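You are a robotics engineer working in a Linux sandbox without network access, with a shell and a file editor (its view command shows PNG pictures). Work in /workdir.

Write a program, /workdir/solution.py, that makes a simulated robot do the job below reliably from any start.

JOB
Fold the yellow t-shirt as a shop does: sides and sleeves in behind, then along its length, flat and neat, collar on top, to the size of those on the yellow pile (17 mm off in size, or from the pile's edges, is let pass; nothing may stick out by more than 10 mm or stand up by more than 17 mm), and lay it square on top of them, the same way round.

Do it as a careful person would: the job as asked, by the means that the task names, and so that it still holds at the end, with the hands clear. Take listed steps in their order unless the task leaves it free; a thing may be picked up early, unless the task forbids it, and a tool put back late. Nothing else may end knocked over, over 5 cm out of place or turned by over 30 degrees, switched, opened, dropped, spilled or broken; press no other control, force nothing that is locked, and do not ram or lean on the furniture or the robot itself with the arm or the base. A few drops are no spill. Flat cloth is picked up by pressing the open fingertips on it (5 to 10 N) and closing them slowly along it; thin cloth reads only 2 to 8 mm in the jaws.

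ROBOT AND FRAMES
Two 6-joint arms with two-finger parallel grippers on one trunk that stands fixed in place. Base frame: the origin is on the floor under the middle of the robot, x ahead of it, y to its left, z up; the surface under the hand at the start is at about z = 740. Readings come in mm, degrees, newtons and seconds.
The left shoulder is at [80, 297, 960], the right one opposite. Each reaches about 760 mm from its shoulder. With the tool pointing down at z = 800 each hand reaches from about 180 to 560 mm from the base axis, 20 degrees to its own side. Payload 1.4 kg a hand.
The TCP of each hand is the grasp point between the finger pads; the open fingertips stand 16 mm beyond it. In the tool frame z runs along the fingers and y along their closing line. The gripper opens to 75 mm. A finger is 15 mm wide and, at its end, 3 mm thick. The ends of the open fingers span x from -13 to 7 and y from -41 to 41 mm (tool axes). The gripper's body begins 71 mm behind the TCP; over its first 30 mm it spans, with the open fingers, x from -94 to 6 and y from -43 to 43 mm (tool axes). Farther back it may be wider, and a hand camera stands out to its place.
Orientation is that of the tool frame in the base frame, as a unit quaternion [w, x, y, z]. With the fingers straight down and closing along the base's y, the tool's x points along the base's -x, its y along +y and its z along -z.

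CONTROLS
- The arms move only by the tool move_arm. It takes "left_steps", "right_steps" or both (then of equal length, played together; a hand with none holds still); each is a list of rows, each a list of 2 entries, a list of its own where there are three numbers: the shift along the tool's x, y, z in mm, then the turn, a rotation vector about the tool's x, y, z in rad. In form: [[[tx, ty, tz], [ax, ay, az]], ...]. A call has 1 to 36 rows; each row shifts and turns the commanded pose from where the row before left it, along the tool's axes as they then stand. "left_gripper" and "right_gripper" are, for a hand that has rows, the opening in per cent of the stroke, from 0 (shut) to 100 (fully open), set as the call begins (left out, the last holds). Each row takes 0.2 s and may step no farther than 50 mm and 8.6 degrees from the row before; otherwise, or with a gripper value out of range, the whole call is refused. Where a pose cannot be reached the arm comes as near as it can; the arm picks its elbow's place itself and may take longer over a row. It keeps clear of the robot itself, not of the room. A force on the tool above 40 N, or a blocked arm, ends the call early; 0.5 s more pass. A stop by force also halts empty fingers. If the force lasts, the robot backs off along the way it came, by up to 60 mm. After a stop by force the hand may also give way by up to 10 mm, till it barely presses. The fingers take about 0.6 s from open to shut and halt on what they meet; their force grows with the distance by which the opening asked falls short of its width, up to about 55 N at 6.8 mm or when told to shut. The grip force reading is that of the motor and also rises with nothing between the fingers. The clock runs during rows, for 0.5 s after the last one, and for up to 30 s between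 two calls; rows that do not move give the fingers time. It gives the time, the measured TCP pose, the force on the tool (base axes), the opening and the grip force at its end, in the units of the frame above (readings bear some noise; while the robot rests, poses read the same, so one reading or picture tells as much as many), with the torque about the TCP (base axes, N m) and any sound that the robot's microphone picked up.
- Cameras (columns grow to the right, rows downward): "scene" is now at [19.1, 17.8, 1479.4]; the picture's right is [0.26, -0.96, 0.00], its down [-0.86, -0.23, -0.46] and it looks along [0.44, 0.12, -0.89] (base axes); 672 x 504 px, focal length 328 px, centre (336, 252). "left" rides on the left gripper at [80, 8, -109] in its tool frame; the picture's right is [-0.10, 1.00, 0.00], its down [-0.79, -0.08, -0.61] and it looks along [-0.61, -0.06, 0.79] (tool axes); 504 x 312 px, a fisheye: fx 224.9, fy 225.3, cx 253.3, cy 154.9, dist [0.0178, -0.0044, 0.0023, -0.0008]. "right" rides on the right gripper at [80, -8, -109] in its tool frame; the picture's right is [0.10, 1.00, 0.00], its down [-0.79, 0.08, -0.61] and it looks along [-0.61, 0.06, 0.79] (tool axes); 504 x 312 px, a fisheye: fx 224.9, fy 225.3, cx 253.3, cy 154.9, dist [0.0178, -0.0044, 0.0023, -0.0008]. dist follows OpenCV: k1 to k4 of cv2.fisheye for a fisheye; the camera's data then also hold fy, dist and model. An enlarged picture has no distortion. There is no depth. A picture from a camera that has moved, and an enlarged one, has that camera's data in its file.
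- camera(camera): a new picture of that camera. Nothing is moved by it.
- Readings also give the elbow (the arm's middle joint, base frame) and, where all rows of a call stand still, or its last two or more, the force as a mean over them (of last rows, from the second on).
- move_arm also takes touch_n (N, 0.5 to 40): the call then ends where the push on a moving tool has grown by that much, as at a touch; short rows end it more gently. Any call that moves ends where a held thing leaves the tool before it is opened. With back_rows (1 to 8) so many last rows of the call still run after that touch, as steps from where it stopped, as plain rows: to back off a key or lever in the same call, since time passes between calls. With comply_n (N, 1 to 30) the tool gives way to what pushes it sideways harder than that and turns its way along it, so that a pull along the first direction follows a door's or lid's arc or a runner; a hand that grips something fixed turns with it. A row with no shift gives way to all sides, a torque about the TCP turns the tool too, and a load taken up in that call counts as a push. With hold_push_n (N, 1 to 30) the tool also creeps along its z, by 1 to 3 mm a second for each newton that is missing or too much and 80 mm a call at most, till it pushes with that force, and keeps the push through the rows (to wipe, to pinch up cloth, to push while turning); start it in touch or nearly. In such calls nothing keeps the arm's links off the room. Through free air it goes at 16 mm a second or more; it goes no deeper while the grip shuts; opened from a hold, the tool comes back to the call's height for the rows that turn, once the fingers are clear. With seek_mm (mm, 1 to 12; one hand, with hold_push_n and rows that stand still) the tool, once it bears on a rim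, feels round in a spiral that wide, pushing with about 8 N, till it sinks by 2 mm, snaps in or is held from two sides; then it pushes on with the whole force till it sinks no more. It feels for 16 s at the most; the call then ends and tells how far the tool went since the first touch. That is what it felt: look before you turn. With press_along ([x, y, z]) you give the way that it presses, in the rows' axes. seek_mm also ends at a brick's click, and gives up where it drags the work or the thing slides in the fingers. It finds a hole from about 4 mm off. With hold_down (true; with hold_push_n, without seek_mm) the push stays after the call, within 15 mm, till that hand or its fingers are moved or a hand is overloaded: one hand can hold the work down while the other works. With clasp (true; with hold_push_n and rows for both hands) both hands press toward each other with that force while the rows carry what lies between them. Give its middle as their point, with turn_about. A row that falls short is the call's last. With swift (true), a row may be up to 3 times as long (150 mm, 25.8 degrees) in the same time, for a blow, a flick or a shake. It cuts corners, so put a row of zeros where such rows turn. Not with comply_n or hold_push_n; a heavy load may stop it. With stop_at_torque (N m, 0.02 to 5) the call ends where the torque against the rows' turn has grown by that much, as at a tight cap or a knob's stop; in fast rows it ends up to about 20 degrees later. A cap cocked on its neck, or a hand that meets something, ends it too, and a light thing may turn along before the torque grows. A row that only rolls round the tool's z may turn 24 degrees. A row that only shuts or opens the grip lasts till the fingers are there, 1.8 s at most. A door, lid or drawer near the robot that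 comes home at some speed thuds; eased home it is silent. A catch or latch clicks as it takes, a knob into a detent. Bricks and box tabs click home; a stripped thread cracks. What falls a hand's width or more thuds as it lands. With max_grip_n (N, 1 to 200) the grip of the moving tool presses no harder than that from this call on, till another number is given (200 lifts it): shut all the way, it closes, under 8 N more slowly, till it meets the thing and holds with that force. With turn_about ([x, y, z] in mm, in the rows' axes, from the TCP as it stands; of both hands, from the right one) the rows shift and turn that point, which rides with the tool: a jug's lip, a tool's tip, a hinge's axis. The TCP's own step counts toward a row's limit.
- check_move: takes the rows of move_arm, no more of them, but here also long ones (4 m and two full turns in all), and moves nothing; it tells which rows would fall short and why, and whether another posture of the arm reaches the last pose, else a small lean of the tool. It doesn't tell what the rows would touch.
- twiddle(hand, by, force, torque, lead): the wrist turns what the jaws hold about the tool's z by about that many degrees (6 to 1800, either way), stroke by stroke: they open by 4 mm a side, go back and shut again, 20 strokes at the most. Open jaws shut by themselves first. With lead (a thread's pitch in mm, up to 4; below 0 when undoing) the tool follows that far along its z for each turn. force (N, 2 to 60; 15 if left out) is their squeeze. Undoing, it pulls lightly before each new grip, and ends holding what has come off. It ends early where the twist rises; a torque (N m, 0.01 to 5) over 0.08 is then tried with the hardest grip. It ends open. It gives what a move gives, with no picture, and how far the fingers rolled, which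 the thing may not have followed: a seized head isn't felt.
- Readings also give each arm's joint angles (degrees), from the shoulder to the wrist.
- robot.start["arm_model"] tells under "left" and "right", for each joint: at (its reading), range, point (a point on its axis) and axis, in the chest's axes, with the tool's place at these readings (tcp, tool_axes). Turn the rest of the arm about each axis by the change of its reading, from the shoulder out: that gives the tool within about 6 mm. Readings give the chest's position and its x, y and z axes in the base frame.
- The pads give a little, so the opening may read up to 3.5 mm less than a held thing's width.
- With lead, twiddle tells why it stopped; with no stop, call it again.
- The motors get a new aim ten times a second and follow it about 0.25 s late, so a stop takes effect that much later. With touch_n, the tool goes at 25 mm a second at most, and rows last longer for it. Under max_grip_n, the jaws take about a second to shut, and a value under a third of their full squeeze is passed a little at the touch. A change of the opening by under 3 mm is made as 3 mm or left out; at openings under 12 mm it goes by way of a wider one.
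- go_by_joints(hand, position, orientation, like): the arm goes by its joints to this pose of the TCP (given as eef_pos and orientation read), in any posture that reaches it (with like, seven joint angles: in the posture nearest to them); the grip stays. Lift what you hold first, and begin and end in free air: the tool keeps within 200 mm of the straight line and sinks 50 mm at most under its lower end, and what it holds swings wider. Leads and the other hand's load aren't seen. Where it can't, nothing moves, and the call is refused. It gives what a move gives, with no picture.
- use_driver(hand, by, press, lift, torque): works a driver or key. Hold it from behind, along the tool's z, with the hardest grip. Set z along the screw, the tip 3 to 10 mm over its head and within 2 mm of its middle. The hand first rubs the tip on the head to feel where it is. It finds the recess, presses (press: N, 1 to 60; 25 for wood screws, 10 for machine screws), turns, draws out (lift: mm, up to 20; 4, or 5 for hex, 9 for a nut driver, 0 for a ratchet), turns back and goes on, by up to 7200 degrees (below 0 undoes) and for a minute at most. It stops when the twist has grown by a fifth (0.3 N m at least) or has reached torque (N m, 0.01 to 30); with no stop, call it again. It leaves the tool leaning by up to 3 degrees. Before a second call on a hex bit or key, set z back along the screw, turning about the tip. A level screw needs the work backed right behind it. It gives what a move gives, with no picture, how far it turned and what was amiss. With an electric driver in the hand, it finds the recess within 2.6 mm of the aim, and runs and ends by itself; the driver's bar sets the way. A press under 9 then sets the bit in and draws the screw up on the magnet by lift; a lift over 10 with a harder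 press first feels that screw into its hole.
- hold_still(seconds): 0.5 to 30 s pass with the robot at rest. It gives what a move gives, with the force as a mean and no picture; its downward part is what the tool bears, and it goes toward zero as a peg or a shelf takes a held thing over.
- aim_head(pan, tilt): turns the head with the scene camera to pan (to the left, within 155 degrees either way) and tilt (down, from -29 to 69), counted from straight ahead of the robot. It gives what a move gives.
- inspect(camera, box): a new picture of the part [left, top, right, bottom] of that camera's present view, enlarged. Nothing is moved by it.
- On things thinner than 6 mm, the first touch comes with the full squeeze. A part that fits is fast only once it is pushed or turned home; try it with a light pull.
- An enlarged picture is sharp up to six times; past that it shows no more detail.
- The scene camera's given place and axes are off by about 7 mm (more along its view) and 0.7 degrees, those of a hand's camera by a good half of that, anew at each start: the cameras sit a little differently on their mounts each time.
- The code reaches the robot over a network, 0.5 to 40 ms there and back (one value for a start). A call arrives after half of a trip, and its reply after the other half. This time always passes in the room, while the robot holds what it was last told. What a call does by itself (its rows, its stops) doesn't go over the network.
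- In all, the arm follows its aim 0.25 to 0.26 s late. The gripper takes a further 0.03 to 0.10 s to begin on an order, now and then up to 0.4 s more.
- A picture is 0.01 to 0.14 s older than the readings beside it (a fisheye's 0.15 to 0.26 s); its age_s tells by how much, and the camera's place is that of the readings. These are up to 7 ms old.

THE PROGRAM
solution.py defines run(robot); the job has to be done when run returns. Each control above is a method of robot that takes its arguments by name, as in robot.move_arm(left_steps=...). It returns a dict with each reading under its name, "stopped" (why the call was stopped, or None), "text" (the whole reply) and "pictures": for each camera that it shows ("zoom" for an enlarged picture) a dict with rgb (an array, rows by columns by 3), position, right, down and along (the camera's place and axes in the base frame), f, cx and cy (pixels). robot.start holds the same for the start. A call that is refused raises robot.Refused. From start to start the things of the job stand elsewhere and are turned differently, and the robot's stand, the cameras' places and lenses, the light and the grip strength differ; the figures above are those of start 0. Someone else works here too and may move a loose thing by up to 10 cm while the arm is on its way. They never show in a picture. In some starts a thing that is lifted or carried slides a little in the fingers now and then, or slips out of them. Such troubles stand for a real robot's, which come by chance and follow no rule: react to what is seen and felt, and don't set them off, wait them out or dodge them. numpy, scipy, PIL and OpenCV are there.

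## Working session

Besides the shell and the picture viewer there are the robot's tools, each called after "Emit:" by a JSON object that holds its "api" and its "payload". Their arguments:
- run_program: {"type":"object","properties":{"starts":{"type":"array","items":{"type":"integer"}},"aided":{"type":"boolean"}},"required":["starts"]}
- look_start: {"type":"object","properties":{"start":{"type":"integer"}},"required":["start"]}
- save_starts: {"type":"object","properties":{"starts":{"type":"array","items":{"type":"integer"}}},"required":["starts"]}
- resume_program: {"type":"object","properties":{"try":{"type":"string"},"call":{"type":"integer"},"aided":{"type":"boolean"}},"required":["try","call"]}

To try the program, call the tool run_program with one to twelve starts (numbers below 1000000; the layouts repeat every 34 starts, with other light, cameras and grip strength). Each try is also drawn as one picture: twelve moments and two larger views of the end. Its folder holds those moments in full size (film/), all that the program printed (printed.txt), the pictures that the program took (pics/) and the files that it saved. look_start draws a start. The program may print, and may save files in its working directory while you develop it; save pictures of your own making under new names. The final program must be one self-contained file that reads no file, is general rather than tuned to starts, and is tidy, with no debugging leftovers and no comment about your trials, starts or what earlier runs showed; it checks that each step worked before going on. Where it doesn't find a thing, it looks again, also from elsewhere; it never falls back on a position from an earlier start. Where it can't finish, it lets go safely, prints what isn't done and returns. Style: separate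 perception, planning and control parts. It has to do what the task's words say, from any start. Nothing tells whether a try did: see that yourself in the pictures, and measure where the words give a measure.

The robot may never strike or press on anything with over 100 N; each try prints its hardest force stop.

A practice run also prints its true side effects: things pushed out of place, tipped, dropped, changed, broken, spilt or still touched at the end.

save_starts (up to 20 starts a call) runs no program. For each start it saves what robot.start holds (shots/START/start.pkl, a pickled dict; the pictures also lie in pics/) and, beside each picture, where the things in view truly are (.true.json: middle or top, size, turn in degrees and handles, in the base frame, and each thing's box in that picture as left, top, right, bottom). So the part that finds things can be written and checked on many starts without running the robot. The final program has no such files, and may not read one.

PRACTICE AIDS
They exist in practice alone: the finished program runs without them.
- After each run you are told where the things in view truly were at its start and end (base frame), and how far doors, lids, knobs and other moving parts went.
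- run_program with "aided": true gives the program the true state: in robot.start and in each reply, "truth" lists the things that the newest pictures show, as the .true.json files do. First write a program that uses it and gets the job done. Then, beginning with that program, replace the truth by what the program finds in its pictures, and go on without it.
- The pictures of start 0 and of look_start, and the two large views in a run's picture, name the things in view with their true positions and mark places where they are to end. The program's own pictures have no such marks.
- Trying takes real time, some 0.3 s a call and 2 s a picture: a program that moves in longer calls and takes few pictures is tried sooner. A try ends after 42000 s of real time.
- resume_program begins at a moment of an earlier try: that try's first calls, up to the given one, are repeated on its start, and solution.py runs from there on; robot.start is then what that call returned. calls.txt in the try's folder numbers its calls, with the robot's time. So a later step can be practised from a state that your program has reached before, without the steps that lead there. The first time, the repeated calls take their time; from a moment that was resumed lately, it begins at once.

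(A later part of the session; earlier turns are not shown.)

```bash
cd /workdir/dev; cat job5.py job6.py job7.py p15.py; cat fake.py; cat /tmp/fk.sh
```

```text
SIDE = {"left": 1, "right": -1}
class Job5(Job):
    def fold_over(self, shape, line, field, high, opening=42, inside=28):
        """line: two points on the fold line"""
        m = self.m; F = shape.frame
        L = Frame(line[0], bearing(line[1] - line[0]))
        rim = {"left": (16, -164.5), "right": (322, -251)}
        held = {h: L.local(shape.at(*rim[h]) + F.v * inside) for h in HANDS}
        g = {h: Goal(above(L.at(held[h][0], held[h][1] - opening / 2), 2), F.angle + 180, 8) for h in HANDS}
        self.pinch(g, field, opening)
        note(f"  held {held} got { {h: L.local(m.arms[h].tip[:2]) for h in g} }")
        ends = {"left": 24, "right": high}
        def arc(share):
            goals = {}
            for h in HANDS:
                r = -held[h][1]; a = share * (np.pi - np.arcsin((ends[h] - 18) / r))
                z = ends[h] if share == 1 else max(8 + 10 * share + (0.8 + 0.2 * share ** 3) * r * np.sin(a), ends[h] + 5 if share > 0.5 else 0)
                goals[h] = replace(g[h], tip=above(L.at(held[h][0], -r * np.cos(a) - 3 * share - opening / 2 * (1 - share) ** 3), z), slack=.4)
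            return goals
        m.glide([arc(s) for s in (0.14, 0.32, 0.52, 0.72, 0.88, 1)], step=22)
        state(m, "laid")
        m._call({h: [[[0, 0, 0], [0, 0, 0]]] for h in HANDS}, None, left_gripper=66, right_gripper=90)
        m.glide([{h: m.arms[h].goal.but(np.r_[F.v * 12, 50], slack=0.5) for h in HANDS}], step=20)
    def turn_strip(self, S, T, field):
        m = self.m
        frames = [between(S, T, s, s) for s in np.linspace(0, 1, 7)]
        def way(heading, uv, lean):
            return [Goal(above(F.at(*uv), 12 if i else 2), heading + F.angle - S.angle, lean, slack=0.6 if i else 0) for i, F in enumerate(frames)]
        chosen = {"left": way(wrap(S.angle + 100), (105, 0), 8), "right": way(wrap(S.angle + 180), (396, 0), 8)}
        note(f"  turn costs { {h: round(self.cost(h, w)) for h, w in chosen.items()} }")
        self.pinch({h: w[0] for h, w in chosen.items()}, field, 30, 746)
        ways = {h: way(w[0].heading, S.local(m.arms[h].tip[:2]) + (-5 * SIDE[h], 0), w[0].lean) for h, w in chosen.items()}
        m.glide([{h: w[0].but(UP * 10) for h, w in ways.items()}] + [{h: w[i] for h, w in ways.items()} for i in range(1, len(frames))], step=25)
        self.release({h: UP * 55 for h in ways}, 44)
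    def fold_length(self, S, end, corners, field, high, length=225, inside=32, opening=44):
        m = self.m
        g = {h: Goal(above(S.at(corners[h][0] - inside + opening / 2, corners[h][1]), 2), wrap(S.angle + 90 * SIDE[h]), 25, slack=0.02, floor=TABLE_Z + 36) for h in HANDS}
        self.pinch(g, field, opening, 746)
        note(f"  corners {corners} got { {h: S.local(m.arms[h].tip[:2]) for h in g} }")
        held = np.mean([corners[h][0] for h in g]) - inside
        def pair(F, u, z, spread=4, slack=0.3):
            return {h: replace(g[h], tip=above(F.at(u + corners[h][0] - inside - held, corners[h][1] - SIDE[h] * spread), z), slack=slack) for h in HANDS}
        back = held + (min(S.at(held, corners[h][1])[0] for h in g) - 215) / -S.u[0]
        m.glide([pair(S, held + 24, 30, 1), pair(S, held + 30, 150), pair(S, back, 185)], step=22)
        state(m, "towed")
        tow = back - held + 95
        guess = Frame(S.at(tow, 0), S.angle)
        view = View([self.zoom(rect(guess, -90, 260, 160))], 746)
        keep("t", view, guess, u=(-90, 300), v=(-160, 160))
        mask = view.blob(rect(guess, 0, 90, 70))
        H = guess
        if mask is not None:
            hem = np.median(end_edge(view, mask, guess, -1, (-60, 60))[1])
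            sides = [np.median(side_edge(view, mask, guess, s, (hem + 15, hem + 70))[1]) for s in (1, -1)]
            note(f"  hem at {hem} sides {sides}")
            if abs(hem) < 60: H = Frame(guess.at(hem, np.mean(sides) if abs(sides[0] - sides[1] - 176) < 25 else 0), S.angle)
        fold = end - length; r = held - fold
        last = np.sqrt(r ** 2 - (high - 25) ** 2)
        m.glide([pair(H, fold + 40, 178), pair(H, fold - 40, 165), pair(H, fold - 0.62 * r, max(125, high + 30)), pair(H, fold - 0.9 * last, max(80, high + 12)), pair(H, fold - last, high)], step=22)
        self.zoom(rect(H, -60, 300, 180))
        self.release({h: np.r_[-S.u * 10 - S.v * SIDE[h] * 12, 45] for h in g}, 68)
        return Frame(H.at(fold, 0), wrap(S.angle + 180))
    def carry(self, K, length, at, edges, Q, field, land, pitch, scoop, opening=50, inside=10):
        m = self.m
        g = {h: Goal(above(K.at(at, edges[h] - SIDE[h] * inside), 5), K.angle, 12, -10 * SIDE[h]) for h in HANDS}
        m.travel({h: x.but(UP * 75) for h, x in g.items()}, opening)
        self.calibrate(g, field, 752)
        m.glide([{h: x.but(UP * 40) for h, x in g.items()}], step=15)
        self.press(g)
        m.glide([{h: m.arms[h].goal.but(np.r_[-K.v * SIDE[h] * scoop, 0]) for h in g}], step=scoop / 4, opening=0, rest=3)
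        state(m, "shut")
        got = {h: K.local(m.arms[h].tip[:2]) for h in g}; note(f"  got {got} edges {edges} at {at}")
        span = {h: SIDE[h] * edges[h] - inside - min(scoop + 4, opening / 2 - 7) for h in g}
        def pair(F, u, z, lean=0, slack=0.6, share=1.0):
            return {h: Goal(above(F.at(u, (1 - share) * got[h][1] + share * SIDE[h] * span[h]), z), F.angle, 12 + lean, -SIDE[h] * (10 + 10 * share), slack=slack, floor=TABLE_Z + 36) for h in HANDS}
        T = centred(Q.at(108, 0), Q.angle, length); up = PILE_Z - TABLE_Z
        top = at + up + 25
        m.glide([pair(K, at - 4, 40, 0.2 * pitch, share=0.5), pair(K, 0.72 * at, 0.7 * at, 0.7 * pitch), pair(K, 0.4 * at, at + 10, pitch), pair(K, 0.4 * at, top, pitch)], step=25)
        state(m, "hung"); self.zoom(rect(K, -100, 300, 200), 850)
        m.glide([pair(T, land, top, pitch)], step=25)
        state(m, "over"); self.zoom(rect(T, -100, 300, 200), 850)
        m.glide([pair(T, land, up + at - 5, pitch), pair(T, land + 0.45 * (at - land), up + 0.78 * at, 0.8 * pitch)], step=20)
        self.zoom(rect(T, -100, 300, 200), 820)
        m.glide([pair(T, at - 20, up + 0.42 * at, 0.4 * pitch), pair(T, at - 2, up + 32, 0), pair(T, at, up + 18, 0, 0.4)], step=20)
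        self.zoom(rect(T, -100, 300, 200), 790)
        self.release({h: np.r_[T.v * SIDE[h] * 12, 55] for h in HANDS}, opening + 12)

def left_reach(limit=650):
    def miss(at, angle):
        grip = at + 70j * np.exp(1j * np.radians(angle))
        beyond = [np.abs(grip - (60 + 300j)) - limit, 265 - np.real(at), 2 * (-16 - angle), 2 * (angle - 22)]
        return 3 * np.sqrt(sum(np.maximum(b, 0) ** 2 for b in beyond))
    return miss

class Job6(Job5):
    def press(self, goals, harder=0, load=7.0, learn=True):
        m = self.m; todo = goals
        for depth in (2, 7, 12, 17):
            m.glide([{h: g.but(-UP * depth) for h, g in todo.items()}], step=12)
            todo = {h: g for h, g in todo.items() if m.arms[h].force[2] < 5 and m.arms[h].tip[2] - g.tip[2] + depth < 5}
            if not todo: break
        m.bear({h: load + harder for h in goals})
        weak = {h: load + harder for h in goals if m.arms[h].force[2] < 0.8 * load}
        if weak: note(f"  weak {list(weak)}"); m.bear(weak)
        state(m, f"press {depth}", goals)
        for h, g in goals.items():
            arm = m.arms[h]
            if learn and abs(arm.tip[2] - g.tip[2]) < 14:
                arm.learn_touch(max(g.tip[2] + 1, TABLE_Z + (arm.opening / 2 + 3) * abs(np.sin(np.radians(g.tilt)))), 2.5)
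    def pinch(self, goals, field, opening=40, z=CLOTH_Z):
        m = self.m
        m.travel({h: g.but(UP * 70) for h, g in goals.items()}, opening)
        if field is not None: self.calibrate(goals, field, z)
        m.glide([{h: g.but(UP * 26) for h, g in goals.items()}], step=15)
        todo = dict(goals)
        for attempt in range(3):
            self.press(todo, 2 * attempt)
            m.grip(todo, 0, max_grip_n=40)
            note("  landed " + str({h: ((m.arms[h].tip - goals[h].tip).round(1), m.arms[h].opening, m.arms[h].force[2]) for h in todo}))
            todo = {h: g for h, g in todo.items() if not 0.8 < m.arms[h].opening < 12}
            if not todo: return True
            note("  MISSED " + str(list(todo)))
            m.grip(todo, opening + 6 * attempt + 6)
            m.glide([{h: g.but(UP * 22) for h, g in todo.items()}], step=15)
        return False
    def slide(self, S, T, field, load, drag):
        m = self.m
        frames = [between(S, T, s, s) for s in np.linspace(0, 1, 7)]
        spots = {"left": (130, -40), "right": (385, 40)}; heading = {"left": (5, -25), "right": (70, 45)}
        def goals(i, stretch=0.0, z={"left": 744, "right": 744}):
            return {h: Goal(np.r_[frames[i].at(spots[h][0] - SIDE[h] * stretch, spots[h][1]), z[h]], np.interp(i, (0, 6), heading[h]), 12 + 8 * (h == "left") * i / 6, slack=0.1) for h in HANDS}
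        g = goals(0)
        m.travel({h: x.but(UP * 70) for h, x in g.items()}, 22)
        self.calibrate(g, field, 746)
        m.glide([{h: x.but(UP * 32) for h, x in g.items()}], step=15)
        self.press(g, load=load, learn=False)
        spots = {h: S.local(m.arms[h].tip[:2]) for h in g}; z = {h: m.arms[h].tip[2] for h in g}
        for h, x in goals(0, 0, z).items(): m.arms[h].goal = x
        for part in ((1, 2, 3), (4, 5, 6)):
            way = {h: goals(part[-1])[h].tip - goals(part[0] - 1)[h].tip for h in g}
            forces = {h: load * (drag * w / np.linalg.norm(w) - UP) for h, w in way.items()}
            m.glide([goals(i, 5, z) for i in part], step=22, forces=forces); state(m, "slid")
        m.glide([{h: m.arms[h].chain.goal(m.arms[h].q, m.arms[h].goal.heading).but(UP * d, slack=0.3) for h in g} for d in (3, 60)], step=22)
    def fold_length(self, S, end, corners, field, high, length=225, inside=32, opening=44, tilt=7):
        m = self.m
        g = {h: Goal(above(S.at(corners[h][0] - inside + opening / 2, corners[h][1]), 3), wrap(S.angle + 90 * SIDE[h]), {"left": 32, "right": 26}[h], tilt * SIDE[h], slack=0.02, floor=TABLE_Z + 36 * (h == "right")) for h in HANDS}
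        self.pinch(g, field, opening, 746)
        note(f"  corners {corners} got { {h: S.local(m.arms[h].tip[:2]) for h in g} }")
        held = np.mean([corners[h][0] for h in g]) - inside
        def pair(F, u, z, spread=4, slack=0.3, lean=0):
            return {h: replace(g[h], tip=above(F.at(u + corners[h][0] - inside - held, corners[h][1] - SIDE[h] * spread), z), slack=slack, tilt=lean * SIDE[h]) for h in HANDS}
        back = held + (min(S.at(held, corners[h][1])[0] for h in g) - 215) / -S.u[0]
        m.glide([pair(S, held + 24, 30, 1, lean=tilt), pair(S, held + 34, 150, lean=tilt), pair(S, back, 185, lean=tilt)], step=22)
        state(m, "towed")
        tow = back - held + 95
        guess = Frame(S.at(tow, 0), S.angle)
        view = View([self.zoom(rect(guess, -90, 260, 160))], 746)
        keep("t", view, guess, u=(-90, 300), v=(-160, 160))
        mask = view.blob(rect(guess, 0, 90, 70))
        H = guess
        if mask is not None:
            hem = np.median(end_edge(view, mask, guess, -1, (-60, 60))[1])
            sides = [np.median(side_edge(view, mask, guess, s, (hem + 15, hem + 70))[1]) for s in (1, -1)]
            note(f"  hem at {hem} sides {sides}")
            if abs(hem) < 60: H = Frame(guess.at(hem, np.mean(sides) if abs(sides[0] - sides[1] - 180) < 20 else 0), S.angle)
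        fold = end - length; r = held - fold
        last = np.sqrt(r ** 2 - (high - 25) ** 2)
        m.glide([pair(H, fold + 40, 178), pair(H, fold - 40, 165), pair(H, fold - 0.62 * r, max(125, high + 30)), pair(H, fold - 0.9 * last, max(80, high + 12)), pair(H, fold - last, high)], step=22)
        self.release({h: np.r_[-S.u * 10 - S.v * SIDE[h] * 12, 45] for h in g}, 68)
        return Frame(H.at(fold, 0), wrap(S.angle + 180))
    def profile(self, K, u=110):
        m = self.m
        g = Goal(above(K.at(u, 175), 40), K.angle - 90, 42, slack=0.3)
        m.travel({"left": g.but(UP * 60)}, 75); m.glide([{"left": g}])
        self.robot.inspect(camera="left", box=[82, 20, 422, 230])
        m.glide([{"left": g.but(UP * 80)}])
    def side_pinch(self, hands, K, at, edges, field, tilt, scoop, opening=52, outside=10):
        m = self.m; half = opening / 2 * np.cos(np.radians(tilt))
        g = {h: Goal(above(K.at(at, edges[h] + SIDE[h] * (outside - half)), (opening / 2 + 3) * np.sin(np.radians(tilt))), K.angle, 14, -tilt * SIDE[h]) for h in hands}
        m.travel({h: x.but(UP * 80) for h, x in g.items()}, opening)
        self.calibrate(g, field, 752)
        m.glide([{h: x.but(UP * 42) for h, x in g.items()}], step=15)
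        self.press(g, learn=False)
        for h in g: m.arms[h].goal = replace(g[h], tip=m.arms[h].tip)
        m.glide([{h: m.arms[h].goal.but(np.r_[-K.v * SIDE[h] * scoop, 0.7 * (TABLE_Z + 2 - g[h].tip[2])]) for h in g}], step=scoop / 4, opening=0, rest=3, forces={h: -UP * 7 for h in g})
        state(m, "shut", hands)
        got = {h: K.local(m.arms[h].tip[:2]) for h in g}; note(f"  got {got} edges {edges} at {at}")
        return got
    def survey(self, Q, at, tilt):
        m = self.m
        g = {h: Goal(above(Q.at(at, SIDE[h] * 68), 125), Q.angle, 14, -tilt * SIDE[h], slack=0.4) for h in HANDS}
        m.travel(g, 40); before = {h: m.arms[h].tip for h in g}
        self.calibrate(g, self.view.grid.distance(self.view.grid.fill(Q.at(*FOLDED.T))), PILE_Z - 3)
        note(f"  survey { {h: (m.arms[h].tip - before[h]).round(1) for h in g} }")
        return {h: (m.arms[h].errors.copy(), m.arms[h].doubt.copy()) for h in g}
    def carry(self, K, length, at, edges, Q, field, tilt0, scoop, tilt):
        m = self.m
        known = self.survey(Q, at, tilt)
        got = self.side_pinch(HANDS, K, at, edges, field, tilt0, scoop)
        half = np.clip((got["left"][1] - got["right"][1]) / 2 + 3, 58, 76); mid = (got["left"][1] + got["right"][1]) / 2
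        def pair(F, u, z, share=1.0, v=0.0, slack=0.3, out=0.0):
            return {h: Goal(above(F.at(u, v + SIDE[h] * (half + out)), z), F.angle, 14, -SIDE[h] * (tilt0 + (tilt - tilt0) * share), slack=slack, floor=TABLE_Z + 36) for h in HANDS}
        T = centred(Q.at(108, 0), Q.angle, length); up = 42
        top, ahead = 130 + 1.2 * (at - 105), 0.9 * (at - 105)
        m.glide([pair(K, at, 35, 0.4, mid), pair(K, at - ahead, top)], step=25)
        state(m, "hung"); self.zoom(rect(K, -60, 300, 180), 820)
        before = {h: m.arms[h].tip for h in HANDS}
        for h in HANDS: m.arms[h]._accept(*known[h])
        note(f"  switch { {h: (m.arms[h].tip - before[h]).round(1) for h in HANDS} }")
        m.glide([pair(T, at - ahead, top)], step=25)
        state(m, "over"); self.zoom(rect(T, -60, 300, 180), 820)
        m.glide([pair(T, at - ahead, top - 25), pair(T, at - 0.3 * ahead, up + 45), pair(T, at, up + 18)], step=18)
        self.zoom(rect(T, -60, 300, 180), 790); state(m, "laid")
        m.grip(HANDS, 24)
        m.glide([pair(T, at, up + 36, out=24), pair(T, at, up + 100, out=55, slack=0.8)], step=18)
< truncated lines 217-292 >
....tip)
        for part in ((1, 2, 3), (4, 5, 6)):
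            w = right[part[-1]].tip - right[part[0] - 1].tip
            m.glide([{"left": left[i], "right": right[i]} for i in part], step=24, forces={"left": np.zeros(3), "right": load * (0.4 * w / np.linalg.norm(w) - UP)}); state(m, "slid")
        m.grip(["left"], 44)
        here = m.arms["right"].chain.goal(m.arms["right"].q, m.arms["right"].goal.heading)
        m.glide([{"left": left[-1].but(UP * d), "right": here.but(UP * d, slack=0.3)} for d in (3, 60)], step=22)
    def fold_length(self, S, end, corners, field, high, inside, turns, length=225, tilt=4):
        m = self.m; opening = {h: inside[h] + 12 for h in HANDS}
        lean = {"left": 36, "right": 26}
        g = {h: Goal(above(S.at(corners[h][0] - inside[h] + opening[h] / 2, corners[h][1]), 3), wrap(S.angle + 90 * SIDE[h]), lean[h], tilt * SIDE[h], slack=0.02, floor=TABLE_Z + 36 * (h == "right")) for h in HANDS}
        deeper = {h: np.r_[-S.u * 5 + S.v * SIDE[h] * 4, 0] for h in HANDS}
        m.travel({h: x.but(UP * 70) for h, x in g.items()}, 44)
        self.calibrate(HANDS, field, 746)
        if turns:
            m.glide([{"right": g["right"].but(np.r_[S.v * 45, 80]), "left": g["left"].but(UP * 60, lean=12)}])
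            self.pinch({"left": g["left"].but(lean=12)}, None, opening["left"], deeper=deeper, show=["left"])
            m.glide([{"left": replace(g["left"], tip=m.arms["left"].tip + UP * 14, lean=lean["left"] + 3), "right": g["right"].but(UP * 50)}])
            self.pinch({"right": g["right"]}, None, opening["right"], deeper=deeper, show=["right"])
        else:
            self.pinch({"right": g["right"]}, None, opening["right"], deeper=deeper, show=["right"])
            self.pinch({"left": g["left"]}, None, opening["left"], deeper=deeper, show=["left"])
        note(f"  corners {corners} got { {h: S.local(m.arms[h].tip[:2]) for h in g} }")
        spot = {h: corners[h][0] - inside[h] for h in g}; held = np.mean(list(spot.values()))
        def pair(F, u, z, spread=4, slack=0.3, lean=0):
            return {h: replace(g[h], tip=above(F.at(u + spot[h] - held, corners[h][1] - SIDE[h] * spread), z), slack=slack, tilt=lean * SIDE[h]) for h in HANDS}
        back = held + (min(S.at(held, corners[h][1])[0] for h in g) - 215) / -S.u[0]
        m.glide([pair(S, held + 24, 30, 1, lean=tilt), pair(S, held + 34, 150, lean=tilt), pair(S, back, 185, lean=tilt)], step=22)
        state(m, "towed")
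        tow = back - held + 95
        guess = Frame(S.at(tow, 0), S.angle)
        view = View([self.zoom(rect(guess, -90, 260, 160))], 746)
        keep("t", view, guess, u=(-90, 300), v=(-160, 160))
        mask = view.blob(rect(guess, 0, 90, 70))
        H = guess
        if mask is not None:
            hem = np.median(end_edge(view, mask, guess, -1, (-60, 60))[1])
            sides = [np.median(side_edge(view, mask, guess, s, (hem + 10, hem + 45))[1]) for s in (1, -1)]
            note(f"  hem at {hem} sides {sides}")
            if abs(hem) < 60: H = Frame(guess.at(hem, np.mean(sides) if abs(sides[0] - sides[1] - 180) < 16 else 0), S.angle)
        fold = end - length; r = held - fold
        last = np.sqrt(r ** 2 - (high - 25) ** 2)
        m.glide([pair(H, fold + 40, 178), pair(H, fold - 40, 165), pair(H, fold - 0.62 * r, max(125, high + 30)), pair(H, fold - 0.9 * last, max(80, high + 12)), pair(H, fold - last, high)], step=22)
        self.release({h: np.r_[-S.u * 10 - S.v * SIDE[h] * 12, 45] for h in g}, 68)
        return Frame(H.at(fold, 0), wrap(S.angle + 180))
    def survey(self, Q, at, tilt):
        m = self.m; grid = self.view.grid
        g = {h: Goal(above(Q.at(at, SIDE[h] * 72), 125), Q.angle, 14, -tilt * SIDE[h], slack=0.4) for h in HANDS}
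        m.travel(g, 40); before = {h: m.arms[h].tip for h in g}
        ring = Q.at(*along_outline(FOLDED, 3).T); nearest = cKDTree(ring).query(grid.xy, distance_upper_bound=90)[1]
        field = grid.distance(grid.fill(ring))
        for h in g:
            camera = Camera(self.robot.camera(camera=h)["pictures"][h]); arm = m.arms[h]
            away = np.r_[((camera.position[:2] - ring) * outward_normals(ring, 4)).sum(1) < -20, False]
            arm.learn_fingers(camera); arm.learn_place(camera, grid, np.where(away[nearest], field, 500), PILE_Z - 5)
        note(f"  survey { {h: (m.arms[h].tip - before[h]).round(1) for h in g} }")
        return {h: (m.arms[h].errors.copy(), m.arms[h].doubt.copy()) for h in g}
    def side_pinch(self, hands, K, at, edges, field, tilt, scoop, opening=54, outside=11, lean=8):
        m = self.m; half = opening / 2 * np.cos(np.radians(tilt))
        g = {h: Goal(above(K.at(at, edges[h] + SIDE[h] * (outside - half)), (opening / 2 + 3) * np.sin(np.radians(tilt))), K.angle, lean, -tilt * SIDE[h]) for h in hands}
        m.travel({h: x.but(UP * 80) for h, x in g.items()}, opening)
        self.calibrate(g, field, 754)
        m.glide([{h: x.but(UP * 36) for h, x in g.items()}], step=15)
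        self.press(g, learn=False)
        for h in g: m.arms[h].goal = replace(g[h], tip=m.arms[h].tip); self.peek(h)
        m.glide([{h: m.arms[h].goal.but(np.r_[-K.v * SIDE[h] * scoop, 0.7 * (TABLE_Z + 2 - g[h].tip[2])]) for h in g}], step=scoop / 4, opening=0, rest=3, forces={h: -UP * 7 for h in g})
        state(m, "shut", hands)
        for h in g: self.peek(h)
        got = {h: K.local(m.arms[h].tip[:2]) for h in g}; note(f"  got {got} edges {edges} at {at}")
        return got
    def carry(self, K, length, at, edges, Q, field, tilt0, scoop, tilt, pitch):
        m = self.m
        known = self.survey(Q, at, tilt)
        got = self.side_pinch(HANDS, K, at, edges, field, tilt0, scoop)
        half = np.clip((got["left"][1] - got["right"][1]) / 2 + 3, 60, 78); mid = (got["left"][1] + got["right"][1]) / 2
        du = {h: np.clip(got[h][0] - at, -10, 10) for h in got}
        def pair(F, u, z, share=1.0, v=0.0, slack=0.3, out=0.0, raised=1.0):
            return {h: Goal(above(F.at(u + du[h], v + SIDE[h] * (half + out)), z), F.angle, 8 + pitch * raised, -SIDE[h] * (tilt0 + (tilt - tilt0) * share), slack=slack, floor=TABLE_Z + 36) for h in HANDS}
        T = centred(Q.at(108, 0), Q.angle, length); up = 42; top = up + at + 10
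        m.glide([pair(K, at - 2, 35, 0.4, mid, raised=.3), pair(K, 0.75 * at, 0.8 * at), pair(K, 0.5 * at, top)], step=25)
        state(m, "hung"); self.zoom(rect(K, -60, 300, 180), 820)
        before = {h: m.arms[h].tip for h in HANDS}
        for h in HANDS: m.arms[h]._accept(*known[h])
        note(f"  switch { {h: (m.arms[h].tip - before[h]).round(1) for h in HANDS} }")
        m.glide([pair(T, 0.4 * at, top)], step=25)
        state(m, "over"); self.zoom(rect(T, -60, 300, 180), 820)
        def arc(a, raised): return pair(T, at * np.cos(np.radians(a)), up + 14 + (at - 4) * np.sin(np.radians(a)), raised=raised)
        m.glide([pair(T, 0.4 * at, up + 0.8 * at), arc(42, 1), arc(26, .9), arc(12, .75), pair(T, at, up + 18, raised=0.5)], step=18)
        self.zoom(rect(T, -60, 300, 180), 790); state(m, "laid")
        note(f"  local { {h: T.local(m.arms[h].tip[:2]) for h in HANDS} } half {half:.0f}")
        m.grip(HANDS, 24)
        m.glide([pair(T, at, up + 36, out=24, raised=.5), pair(T, at, up + 100, out=55, slack=0.8, raised=.5)], step=18)

def run(robot):
    J = Job7(robot); m = J.m
    view = J.look(); F, share = find_flat_shirt(view)
    home, share = find_pile(view, F.at(*OUTLINE.T)); Q = home
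    def shape_of(F, outline, name):
        view = J.look(rect(F, -60, 500, 300)); mask = view.blob(rect(F, 0, 400)) & (view.grid.fill(rect(Q, -20, 235, 112)) == 0)
        s = Shape(view.contour(mask), F, outline)
        note(f"{name}: shift {F.local(s.frame.origin)} {s.frame.angle - F.angle:.1f} share {s.share:.2f} strain {s.strain:.1f}")
        keep(name, view, s.frame, [s.at(*along_outline(outline, 10).T)])
        return s, mask, view.grid.distance(mask)
    def measure(F, length, z, name):
        view = J.look(rect(F, -60, length + 60, 200), z); mask = view.blob(rect(F, 0, length - 30)) & (view.grid.fill(rect(Q, -20, 235, 112)) == 0)
        S = square_up(view, mask, F, length)
        (ul, vl), (ur, vr) = side_edge(view, mask, S, 1, (10, length - 35)), side_edge(view, mask, S, -1, (10, length - 35))
        ev, eu = end_edge(view, mask, S, 1, (-85, 85)); end = np.percentile(eu, 95); k = len(vl) // 9
        note(f"{name}: at {S.origin} {S.angle:.1f} shift {F.local(S.origin)} {S.angle - F.angle:.1f} left {vl[::k]} right {vr[::k]} end {end:.0f} {eu[::17]}")
        keep(name, view, S, [rect(S, 0, length)], z=z, u=(-40, length + 30), v=(-150, 150))
        return S, end, {"left": (ul, vl), "right": (ur, vr), "end": (ev, eu)}, view.grid.distance(mask)
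    def pile(Q, other):
        J.look(rect(Q, -120, 350, 220))
        Q, share = find_pile(J.view, other); note(f"PILE {Q.at(108, 0)} {Q.angle:.1f} share {share:.2f}"); return Q
    spot, load = [85, 105][VAR % 2], [5, 7][VAR // 2 % 2]
    inside, inset, turns = [(42, 17, False), (32, 26, True), (42, 24, True), (32, 17, True)][VAR % 4]
    high3 = [48, 66][VAR // 4 % 2]
    at, pitch, tilt, tilt0, scoop = [(120, 25, 36, 12, 12), (145, 15, 36, 12, 20), (165, 25, 36, 18, 12), (185, 25, 30, 12, 20), (145, 30, 28, 18, 20), (165, 10, 36, 12, 12),
                                     (165, 35, 28, 12, 20), (185, 35, 36, 18, 12), (145, 25, 36, 6, 16), (115, 0, 0, 0, 0), (115, 0, 0, 0, 0), (115, 0, 0, 0, 0)][VAR]
    note(f"VARIANT spot {spot} load {load} inside {inside} inset {inset} turns {turns} high3 {high3} at {at} pitch {pitch} tilt {tilt} tilt0 {tilt0} scoop {scoop}")
    s, mask, field = shape_of(F, OUTLINE, "0")
    T = centred((490, 165), -88, 432)
    J.turn(s, T, field)
    s, mask, field = shape_of(T, OUTLINE, "1")
    hem, shoulder = 91, 98
    G = centred((478, 125), -92, 432)
    J.flip(s, G, hem, shoulder, field, taut=16)
    s, mask, field = shape_of(G, half_outline(hem, shoulder), "2")
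    F = s.frame
    u, v = side_edge(J.view, mask, F, 1, (10, 400)); line = line_fit(u, v); note(f"  far edge {v[::43]}")
    J.fold_over(s, [F.at(u, np.polyval(line, u) - w) for u, w in ((0, 179), (400, 191))], field, 50)
    S, end, edges, field = measure(F, 430, 746, "3")
    S = Frame(S.origin, wrap(S.angle))
    T = centred((495, 50), -174, 432)
    J.turn_strip(S, T, field, spot, load)
    S, end, edges, field = measure(Frame(T.origin, T.angle + 3), 430, 746, "4")
    corners = {}
    for h, name in (("left", "right"), ("right", "left")):
        v = np.median(edges[name][1][-35:-5]) + (inset if h == 'left' else -17); corners[h] = (float(np.interp(v, *edges["end"])), float(v))
    K = J.fold_length(S, end, corners, field, high3, {'left': inside, 'right': 30}, turns)
    K, end, edges, field = measure(K, 225, 754, "5")
    packet = rect(K, 0, 225, 100)
    home = Q = pile(Q, packet)
    grips = {h: float(np.interp(at if VAR < 9 else 115, *edges[h])) for h in HANDS}
    if VAR < 9:
        for attempt in range(3):
            if left_reach(at, 675)(complex(*Q.at(108, 0)), Q.angle) < 20: break
            plan = plan_push(m.chains["right"], Q, left_reach(at, 650, home))
            if plan is None: break
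            Q = pile(J.push(Q, *plan), packet)
        J.carry(K, end, at, grips, Q, field, tilt0, scoop, tilt, pitch)
    else:
        J.drag(K, end, 115, grips, Q, field, {9: 125, 10: 215, 11: 90}[VAR])
    view = J.look(rect(Q, -100, 330, 200), 790)
    keep("6", view, Q, [rect(Q, -6, 223)], z=795, u=(-60, 280), v=(-150, 150))
    if VAR % 2:
        J.pat(Q, 18)
        view = J.look(rect(Q, -100, 330, 200), 790)
        keep("7", view, Q, [rect(Q, -6, 223)], z=795, u=(-60, 280), v=(-150, 150))
    state(m, "end")
"""dry run: perfect arms, still pictures"""
import sys,os,pickle,json,numpy as np
os.makedirs('/tmp/fake_start'+sys.argv[1],exist_ok=True); os.chdir('/tmp/fake_start'+sys.argv[1]); open('log.txt','w')
exec(open('/workdir/solution.py').read())
s=int(sys.argv[1])%34
class R:
    class Refused(Exception): pass
    def __init__(self):
        self.start=pickle.load(open(f'/workdir/shots/{s}/start.pkl','rb')); self.r=dict(self.start); self.r['stopped']=None
        self.r['truth']=json.load(open(f'/workdir/shots/{s}/pics/000_scene.true.json'))['things']
        self.C={h:Chain(self.start,h) for h in HANDS}; self.q={h:self.C[h].zero.copy() for h in HANDS}; self.cmd={h:(self.C[h].tcp,self.C[h].tool) for h in HANDS}
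    def aim_head(self,**k): return self.r
    def hold_still(self,**k): return self.r
    def camera(self,camera): return self.r
    def inspect(self,camera,box): return dict(self.r,pictures={'zoom':self.r['pictures']['scene']})
    def move_arm(self,**k):
        self.n=getattr(self,"n",0)+1
        for h in HANDS:
            if h+'_steps' not in k: continue
            assert len(k[h+'_steps'])<=36
            for sh,tu in k[h+'_steps']:
                assert np.linalg.norm(sh)<=50 and np.linalg.norm(tu)<=.15
                p,T=self.cmd[h]; self.cmd[h]=p,T=p+T@sh,T@Rot.from_rotvec(tu).as_matrix()
                for _ in range(4):
                    a,A,pts,ax=self.C[h].forward(self.q[h]); Jm=np.vstack([cross(ax,a-pts).T,ax.T*100])
                    self.q[h]=self.q[h]+np.linalg.solve(Jm.T@Jm+np.eye(6),Jm.T@np.r_[p-a,100*Rot.from_matrix(T@A.T).as_rotvec()])
            a,A,_,_=self.C[h].forward(self.q[h]); d=np.degrees(self.q[h])
            self.r[h+'_joint angles']=[d[0],d[1],0,*d[2:]]; self.r[h+'_eef_pos']=a; x=Rot.from_matrix(A).as_quat(); self.r[h+'_orientation']=[x[3],*x[:3]]
            if h+'_gripper' in k: self.r[h+'_opening']=max(k[h+'_gripper']*.75,2.5)
            n=len(k[h+'_steps'])
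        self.r['t']+=n*.2+.5
        return dict(self.r)
FRICTION=FRICTION*0
Arm.learn_place=lambda *a,**k:True; Arm.learn_fingers=lambda *a,**k:None

_n=[0]; _S=Shape
class Shape:
    share=1.;strain=0.
    def __init__(self,edge,frame,outline): self.frame=frame
    def at(self,u,v): return self.frame.at(u,v)
def side_edge(view,mask,frame,side,r): u=np.arange(*r,dtype=float); return u,np.full(len(u),90.*side)
def square_up(view,mask,frame,length): _n[0]=length; return frame
def end_edge(view,mask,frame,end,r): v=np.arange(*r,dtype=float); return v,np.full(len(v),float(_n[0]) if end>0 else 0.)
def fit_box(view,mask,frame): return frame,229,189
View.blob=lambda self,near,z=None: self.grid.fill(near)>0
_r=R(); _t=_r.r['truth']; _Q=[centred(_t[1]['centre'][:2],_t[1]['yaw']+90,229) if len(_t)>1 else centred((409,-442),-17,229)]
find_pile=lambda view,other:(_Q[0],1.0)
_push=Job.push
def _p(self,Q,*a): _Q[0]=_push(self,Q,*a); return _Q[0]
Job.push=_p
Job7.press=lambda self,goals,*a,**k: self.m.glide([goals])
os.environ["FAKE"]="1"
run(_r); print('t',_r.r['t'])
#!/bin/sh
cd /workdir/dev
for s in "$@"; do echo "== $s"; python3 fake.py $s 2>&1 | tail -3; grep -E "hard|heading |travel|SHORT| push |^[0-9]:|roll|pair|path|hold" /tmp/fake_start$s/log.txt | sed -E 's/^([0-9]:).*/\1/' | cut -c1-200; done
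```

```bash
cd /workdir/dev; sed -n 238,275p ctl.py; echo ------; cat dbg.py; echo -----; sed -n 1,36p job2.py
```

```text
        for chain in self.chains.values():
            chain.caution = 0
        return reason

    def clearance(self, postures):
        """The least gap between the two arms in these postures."""
        return ball_gaps(*(arm.chain.balls(postures.get(hand, arm.q)) for hand, arm in self.arms.items())).min()

    def travel(self, goals, opening=None):
        """Swing to the goals together, or one arm after the other where that keeps them farther apart."""
        ends, _, _ = solve_both(self.chains, goals, {h: q for h, q in self.postures().items() if h not in goals})

        def gap(order):
            at, least = {}, 40.0
            for hands in order:
                for share in np.linspace(0.1, 1, 10):
                    at.update({h: self.arms[h].q + share * (ends[h] - self.arms[h].q) for h in hands})
                    least = min(least, self.clearance(at))
            return least - 5 * len(order)

        order = max([[tuple(goals)]] + ([[("left",), ("right",)], [("right",), ("left",)]] if len(goals) > 1 else []), key=gap)
        if gap(order) < 25: note(f"  travel {order} gap {gap(order):.0f}")
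        for hands in order:
            reason = self.swing({hand: ends[hand] for hand in hands}, opening)
            if reason:
                return reason
            for hand in hands:
                self.arms[hand].goal = goals[hand]
        return None

    def swing(self, ends, opening=None, clear=850.0):
        """Go by the joints to these postures, with the empty fingertips kept high on the way."""
        count = 2
        for hand, end in ends.items():
            arm = self.arms[hand]
            poses = [arm.chain.forward(q)[:2] for q in np.linspace(arm.q, end, 9)]
            count = max(count, *(8 * max(np.linalg.norm(b[0] - a[0]) / 40, Rot.from_matrix(a[1].T @ b[1]).magnitude() / 0.125)
                                 for a, b in zip(poses, poses[1:])))
------

import os, time, pickle, json
_T0 = time.time()
START = int(os.getcwd().split("start")[-1].split("_")[0]) if "start" in os.path.basename(os.getcwd()) else 0
VAR = START // 34
np.set_printoptions(precision=1, suppress=True, linewidth=170)
def note(text):
    with open("log.txt", "a") as f: f.write(text + "\n")
def state(m, tag, hands=("left", "right")):
    s = f"[{tag}] t={m.reply['t']:.1f} real={time.time()-_T0:.0f} gap={m.clearance({}):.0f}"
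    for h in hands:
        a = m.arms[h]; g = a.chain.goal(a.q, a.goal.heading)
        s += f"\n    {h[0]} tip={a.tip.round(1)} e={(a.tip-a.goal.tip).round(1)} h/l/t={g.heading:.0f}/{g.lean:.0f}/{g.tilt:.0f} F={a.force} o={a.opening}"
    note(s)
def keep(name, view, frame, polys=(), z=745, u=(-60, 500), v=(-280, 280)):
    U, V = np.meshgrid(np.arange(u[1], u[0], -1.0), np.arange(v[1], v[0], -1.0), indexing="ij")
    px = view.cameras[-1].project(np.dstack([frame.at(U, V), np.full(U.shape, z)])).astype(np.float32)
    im = cv2.remap(view.cameras[-1].rgb, px[..., 0], px[..., 1], cv2.INTER_LINEAR)
    for poly in polys:
        l = frame.local(poly)
        for a, b in zip(l, np.roll(l, -1, 0)):
            for p in np.linspace(a, b, max(2, int(np.linalg.norm(a - b) / 6))): cv2.circle(im, (int(round(v[1] - p[1])), int(round(u[1] - p[0]))), 1, (0, 0, 255), -1)
    cv2.imwrite(f"top_{name}.png", im[..., ::-1])
def rect(frame, u0, u1, half=94.5): return frame.at(np.array([u0, u0, u1, u1], float), np.array([half, -half, -half, half]))
-----

PARK = {"left": Goal(np.array([150.0, 540, 1000]), 70, 10, slack=1), "right": Goal(np.array([90.0, -540, 1000]), -82, 10, slack=1)}
def above(xy, z=0.0): return np.r_[xy, TABLE_Z + z]
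def wrap(degrees): return (degrees + 180) % 360 - 180
def between(a, b, shift, turn, length=432):
    mid = a.at(length / 2, 0) + shift * (b.at(length / 2, 0) - a.at(length / 2, 0))
    return centred(mid, a.angle + turn * (b.angle - a.angle), length)
def half_outline(hem, shoulder):
    """face down, with the flap on the +v side folded in"""
    return np.vstack([[(0, hem), (418, shoulder)], OUTLINE[OUTLINE[:, 1] < 80][:-1], [(0, -164.5)]])

PILE_HALF = np.array([108.0, 91.0])
PILE_RADIUS = 80.0

@dataclass
class Push:
    """A steady push on an edge of the pile (0 to 3), off its middle by the offset. The fields may be arrays."""
    edge: int
    length: float
    offset: float

    def slide(self, middle, angle, share=1.0):
        """The pile's middle (as a complex number) and angle after this share of the push; it slides along an arc."""
        done = self.length * share
        turn = -self.offset / PILE_RADIUS ** 2 * done
        return (middle + np.exp(1j * (np.radians(angle + 90 * self.edge) + turn / 2)) * done * np.sinc(turn / 2 / np.pi),
                angle + np.degrees(turn))

    def contact(self, middle, angle, share, back=0.0):
        """Where the fingertips then are, and the way that they push (complex numbers)."""
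        middle, angle = self.slide(middle, angle, share)
        way = np.exp(1j * np.radians(angle + 90 * self.edge))
        return middle + way * (1j * self.offset - PILE_HALF[self.edge % 2] - 9 - back), way

    def roomy(self, middle, angle, base, nearer):
        """Whether a hand that doesn't lean over the pile has the reach and the room for it, roughly."""
```

```bash
cd /workdir/dev; sed -n 126,145p job6.py; echo -----; sed -n 1,62p job7.py; cat t31.py t32.py tops.py zs.py
```

```text
        m.glide([pair(T, at - ahead, top - 25), pair(T, at - 0.3 * ahead, up + 45), pair(T, at, up + 18)], step=18)
        self.zoom(rect(T, -60, 300, 180), 790); state(m, "laid")
        m.grip(HANDS, 24)
        m.glide([pair(T, at, up + 36, out=24), pair(T, at, up + 100, out=55, slack=0.8)], step=18)
    def drag(self, K, length, at, edges, Q, field, top):
        m = self.m; h = "right"
        got = self.side_pinch([h], K, at, edges, field, 14, 14)
        T = centred(Q.at(108, 0), Q.angle, length)
        def goal(F, v, z, tilt, u=at): return {h: Goal(above(F.at(u, v), z), F.angle, 14, tilt, slack=0.4, floor=TABLE_Z + 36)}
        if top > 180: route = [goal(K, -50, 50, 20), goal(K, 0, 140, 15), goal(K, 30, top, 10), goal(T, 55, top, 10)]; then = [goal(T, 55, top - 30, 15), goal(T, 15, 165, 25)]
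        else: route = [goal(K, -60, 50, 20), goal(K, -40, top, 25), goal(T, 170, top, 25), goal(T, 80, top + 10, 25)]; then = [goal(T, -15, top + 10, 30)]
        m.glide(route, step=25); state(m, "over", [h]); self.zoom(rect(T, -60, 300, 260), 800)
        m.glide(then + [goal(T, -45, 105, 35), goal(T, -62, 60, 40)], step=20); state(m, "laid", [h]); self.zoom(rect(T, -60, 300, 200), 790)
        m.grip([h], 30)
        m.glide([goal(T, -72, 85, 40), goal(T, -110, 140, 40)], step=18)
    def pat(self, Q, u):
        m = self.m
        g = {"right": Goal(above(Q.at(u, 0), 55), Q.angle, 12, slack=0.1)}
        m.travel({"right": g["right"].but(UP * 70)}, 70); m.glide([{"right": g["right"].but(UP * 30)}])
        self.press(g, load=9, learn=False); m.glide([{"right": g["right"].but(UP * 80)}])
-----

def left_reach(at_u, limit, home=None):
    def miss(at, angle):
        grip = at + (at_u - 108 + 70j) * np.exp(1j * np.radians(angle))
        beyond = [np.abs(grip - (60 + 300j)) - limit, 265 - np.real(at), 2 * (-18 - angle), 2 * (angle - 24)]
        stay = 0 if home is None else 0.5 * np.abs(angle - home.angle)
        return 3 * np.sqrt(sum(np.maximum(b, 0) ** 2 for b in beyond)) + stay
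    return miss

class Job7(Job6):
    def press(self, goals, harder=0, load=7.0, learn=True):
        m = self.m; todo = goals
        for depth in (2, 7, 12, 17):
            m.glide([{h: g.but(-UP * depth) for h, g in todo.items()}], step=9.5)
            todo = {h: g for h, g in todo.items() if m.arms[h].force[2] < 5 and m.arms[h].tip[2] - g.tip[2] + depth < 5}
            if not todo: break
        m.bear({h: load + harder for h in goals})
        weak = {h: load + harder for h in goals if m.arms[h].force[2] < 0.8 * load}
        if weak: note(f"  weak {list(weak)}"); m.bear(weak)
        state(m, f"press {depth}", goals)
        for h, g in goals.items():
            arm = m.arms[h]
            if learn and abs(arm.tip[2] - g.tip[2]) < 14:
                arm.learn_touch(max(g.tip[2] + 1, TABLE_Z + (arm.opening / 2 + 3) * abs(np.sin(np.radians(g.tilt)))), 2.5)
    def peek(self, h): self.robot.inspect(camera=h, box=[172, 110, 332, 230])
    def pinch(self, goals, field, opening=40, z=CLOTH_Z, deeper=None, show=()):
        m = self.m
        if field is not None:
            m.travel({h: g.but(UP * 70) for h, g in goals.items()}, opening)
            self.calibrate(goals, field, z)
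        todo = dict(goals)
        for attempt in range(3):
            m.glide([{h: g.but(UP * 26) for h, g in todo.items()}], step=15, opening=opening + 8 * attempt)
            self.press(todo, 2 * attempt)
            for h in show:
                if h in todo: self.peek(h)
            m.grip(todo, 0, max_grip_n=40)
            for h in show:
                if h in todo: self.peek(h)
            note("  landed " + str({h: ((m.arms[h].tip - goals[h].tip).round(1), m.arms[h].opening, m.arms[h].force[2]) for h in todo}))
            todo = {h: g.but(deeper[h] if deeper else 0) for h, g in todo.items() if not 0.8 < m.arms[h].opening < 12}
            if not todo: return True
            note("  MISSED " + str(list(todo)))
            if attempt == 2: return False
            m.grip(todo, 26)
            m.glide([{h: g.but(UP * 48) for h, g in todo.items()}], step=20)
    def turn_strip(self, S, T, field, spot, load):
        m = self.m
        frames = [between(S, T, s, s) for s in np.linspace(0, 1, 7)]
        def way(heading, uv, lean, z, slack):
            return [Goal(above(F.at(*uv), z if i else 2), heading + F.angle - S.angle, lean, slack=slack if i else 0) for i, F in enumerate(frames)]
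        left, right = way(wrap(S.angle + 115), (spot, 0), 8, 12, .6), way(wrap(S.angle + 180), (400, 0), 8, 2, .1)
        m.travel({"left": left[0].but(UP * 70), "right": right[0].but(UP * 70)}, 30)
        self.calibrate(HANDS, field, 746)
        self.pinch({"left": left[0]}, None, 30)
        m.glide([{"right": right[0].but(UP * 26)}], step=15, opening=14)
        self.press({"right": right[0]}, load=load, learn=False)
        left = way(left[0].heading, S.local(m.arms["left"].tip[:2]) + (-5, 0), 8, 12, .6)
        right = way(right[0].heading, S.local(m.arms["right"].tip[:2]), 8, m.arms["right"].tip[2] - TABLE_Z, .1)
        m.arms["right"].goal = replace(right[0], tip=m.arms["right"].tip)
        for part in ((1, 2, 3), (4, 5, 6)):
            w = right[part[-1]].tip - right[part[0] - 1].tip
from t28 import *
def cell(goals):
    q,miss,gap=solve_both(C,goals,{}); g={h:C[h].goal(q[h],goals[h].heading) for h in HANDS}
    return f"{miss:4.0f}/{gap:3.0f} "+",".join(f"{g[h].lean:.0f}:{g[h].tilt:.0f}" for h in HANDS).ljust(13)
print("                 V1top | V1end | V2pinch | V2end | V3 opposite | V3 same")
for th in (-115,-125,-135,-145):
  for c in ((470,60),(470,110),(500,60),(500,110),(500,160),(530,60),(530,110)):
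    F=centred(c,th,432); G=Frame(F.at(0,-20),th)
    def line(back,z): return {h:Goal(above(G.at(u,v-back),z),th+180,12,slack=1) for h,u,v in (("left",26,88),("right",400,95))}
    o=[cell(line(335,340)),cell(line(0,14))]
    o.append(cell({h:Goal(above(F.at(u,v),2),th+180,8) for h,u,v in (("left",16,-157),("right",322,-244))}))
    o.append(cell({h:Goal(above(F.at(u,v),z),th+180,8,slack=.4) for h,u,v,z in (("left",16,-58,24),("right",322,22,50))}))
    S=Frame(F.at(0,-12),th)
    o.append(cell({h:Goal(above(S.at(405,-SIDE[h]*70),3),wrap(th+90*SIDE[h]),{'left':34,'right':20}[h],slack=.02) for h in HANDS}))
    o.append(cell({h:Goal(above(S.at(405,-SIDE[h]*70),3),wrap(th+90),{'left':34,'right':-10}[h],slack=.02) for h in HANDS}))
    print(th,c,"slv",F.at(322,-251).round(),"|".join(o))
exec(open('/workdir/solution.py').read())
import glob,re
from viz import load,sheet
ims=[]
for s in (376,299,150,0,187,336,113,76):
    d=f'/workdir/runs/022_start{s}'; L=open(d+'/log.txt').read()
    m=re.search(r'^5: at \[\s*(\S+)\s+(\S+?)\s*\] (\S+)',L,re.M); K=Frame((float(m[1]),float(m[2])),float(m[3]))
    m=re.findall(r'^PILE \[\s*(\S+)\s+(\S+?)\s*\] (\S+)',L,re.M)[-1]; Q=centred((float(m[0]),float(m[1])),float(m[2]),216)
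    cams=[Camera(load(f)) for f in sorted(glob.glob(d+'/pics/*zoom.png'))]; cams=[c for c in cams if c.position[2]>1400]
    n=len(re.findall('^PILE',L,re.M)); k=len(cams)-1-(s//34%2)-(3 if s//34<9 else 2)-n-1
    P=Print(cams[k],K,768); t=time.time()
    for c in cams[-2-(s//34%2):][:2]:
        F,sc=P.find(c,Q,810); print(s,Q.local(F.origin),round(F.angle-Q.angle,1),round(sc,2),round(time.time()-t,2))
    for c in (cams[k],cams[-2-(s//34%2)]): ims.append(cv2.resize(np.uint8(np.dstack([ink(c.rgb)*255]*3)),(330,250)))
sheet(ims,'/tmp/a.png',4)
import sys,glob,os,numpy as np,cv2
from viz import sheet
from PIL import Image
# tops.py RUN names(comma) width [starts]
runs=sorted(glob.glob(f'/workdir/runs/{sys.argv[1]}_start*'),key=lambda p:int(p.split('start')[-1].split('_')[0]))
if len(sys.argv)>4: runs=[r for r in runs if r.split('start')[-1] in sys.argv[4].split(',')]
names=sys.argv[2].split(','); w=int(sys.argv[3]); ims=[]
runs=[r for r in runs if any(os.path.exists(f'{r}/top_{n}.png') for n in names)]
for r in runs:
    for n in names:
        f=f'{r}/top_{n}.png'
        i=np.array(Image.open(f).convert('RGB')) if os.path.exists(f) else np.zeros((560,560,3),np.uint8)
        i=cv2.resize(i,(w,int(w*i.shape[0]/i.shape[1])),interpolation=cv2.INTER_AREA); cv2.putText(i,r.split('start')[-1]+':'+n,(3,14),0,.5,(255,255,255),2); cv2.putText(i,r.split('start')[-1]+':'+n,(3,14),0,.5,(0,0,0),1); ims.append(i)
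cols=max(1,1700//w//len(names))*len(names)
sheet(ims,'/tmp/a.png',cols)
import sys,glob,numpy as np,cv2
from viz import sheet
from PIL import Image
# zs.py RUN starts indices width cols [pattern]
ims=[];w=int(sys.argv[4]);pat=sys.argv[6] if len(sys.argv)>6 else 'pics/*zoom.png'
for s in sys.argv[2].split(','):
    fs=sorted(glob.glob(f'/workdir/runs/{sys.argv[1]}_start{s}*/{pat}'))
    for k in sys.argv[3].split(','):
        i=np.array(Image.open(fs[int(k)]).convert('RGB')); i=cv2.resize(i,(w,w*i.shape[0]//i.shape[1]),interpolation=cv2.INTER_AREA)
        cv2.putText(i,f'{s}:{k}',(3,14),0,.5,(255,255,255),2); cv2.putText(i,f'{s}:{k}',(3,14),0,.5,(0,0,0),1); ims.append(i)
sheet(ims,'/tmp/a.png',int(sys.argv[5]))
```

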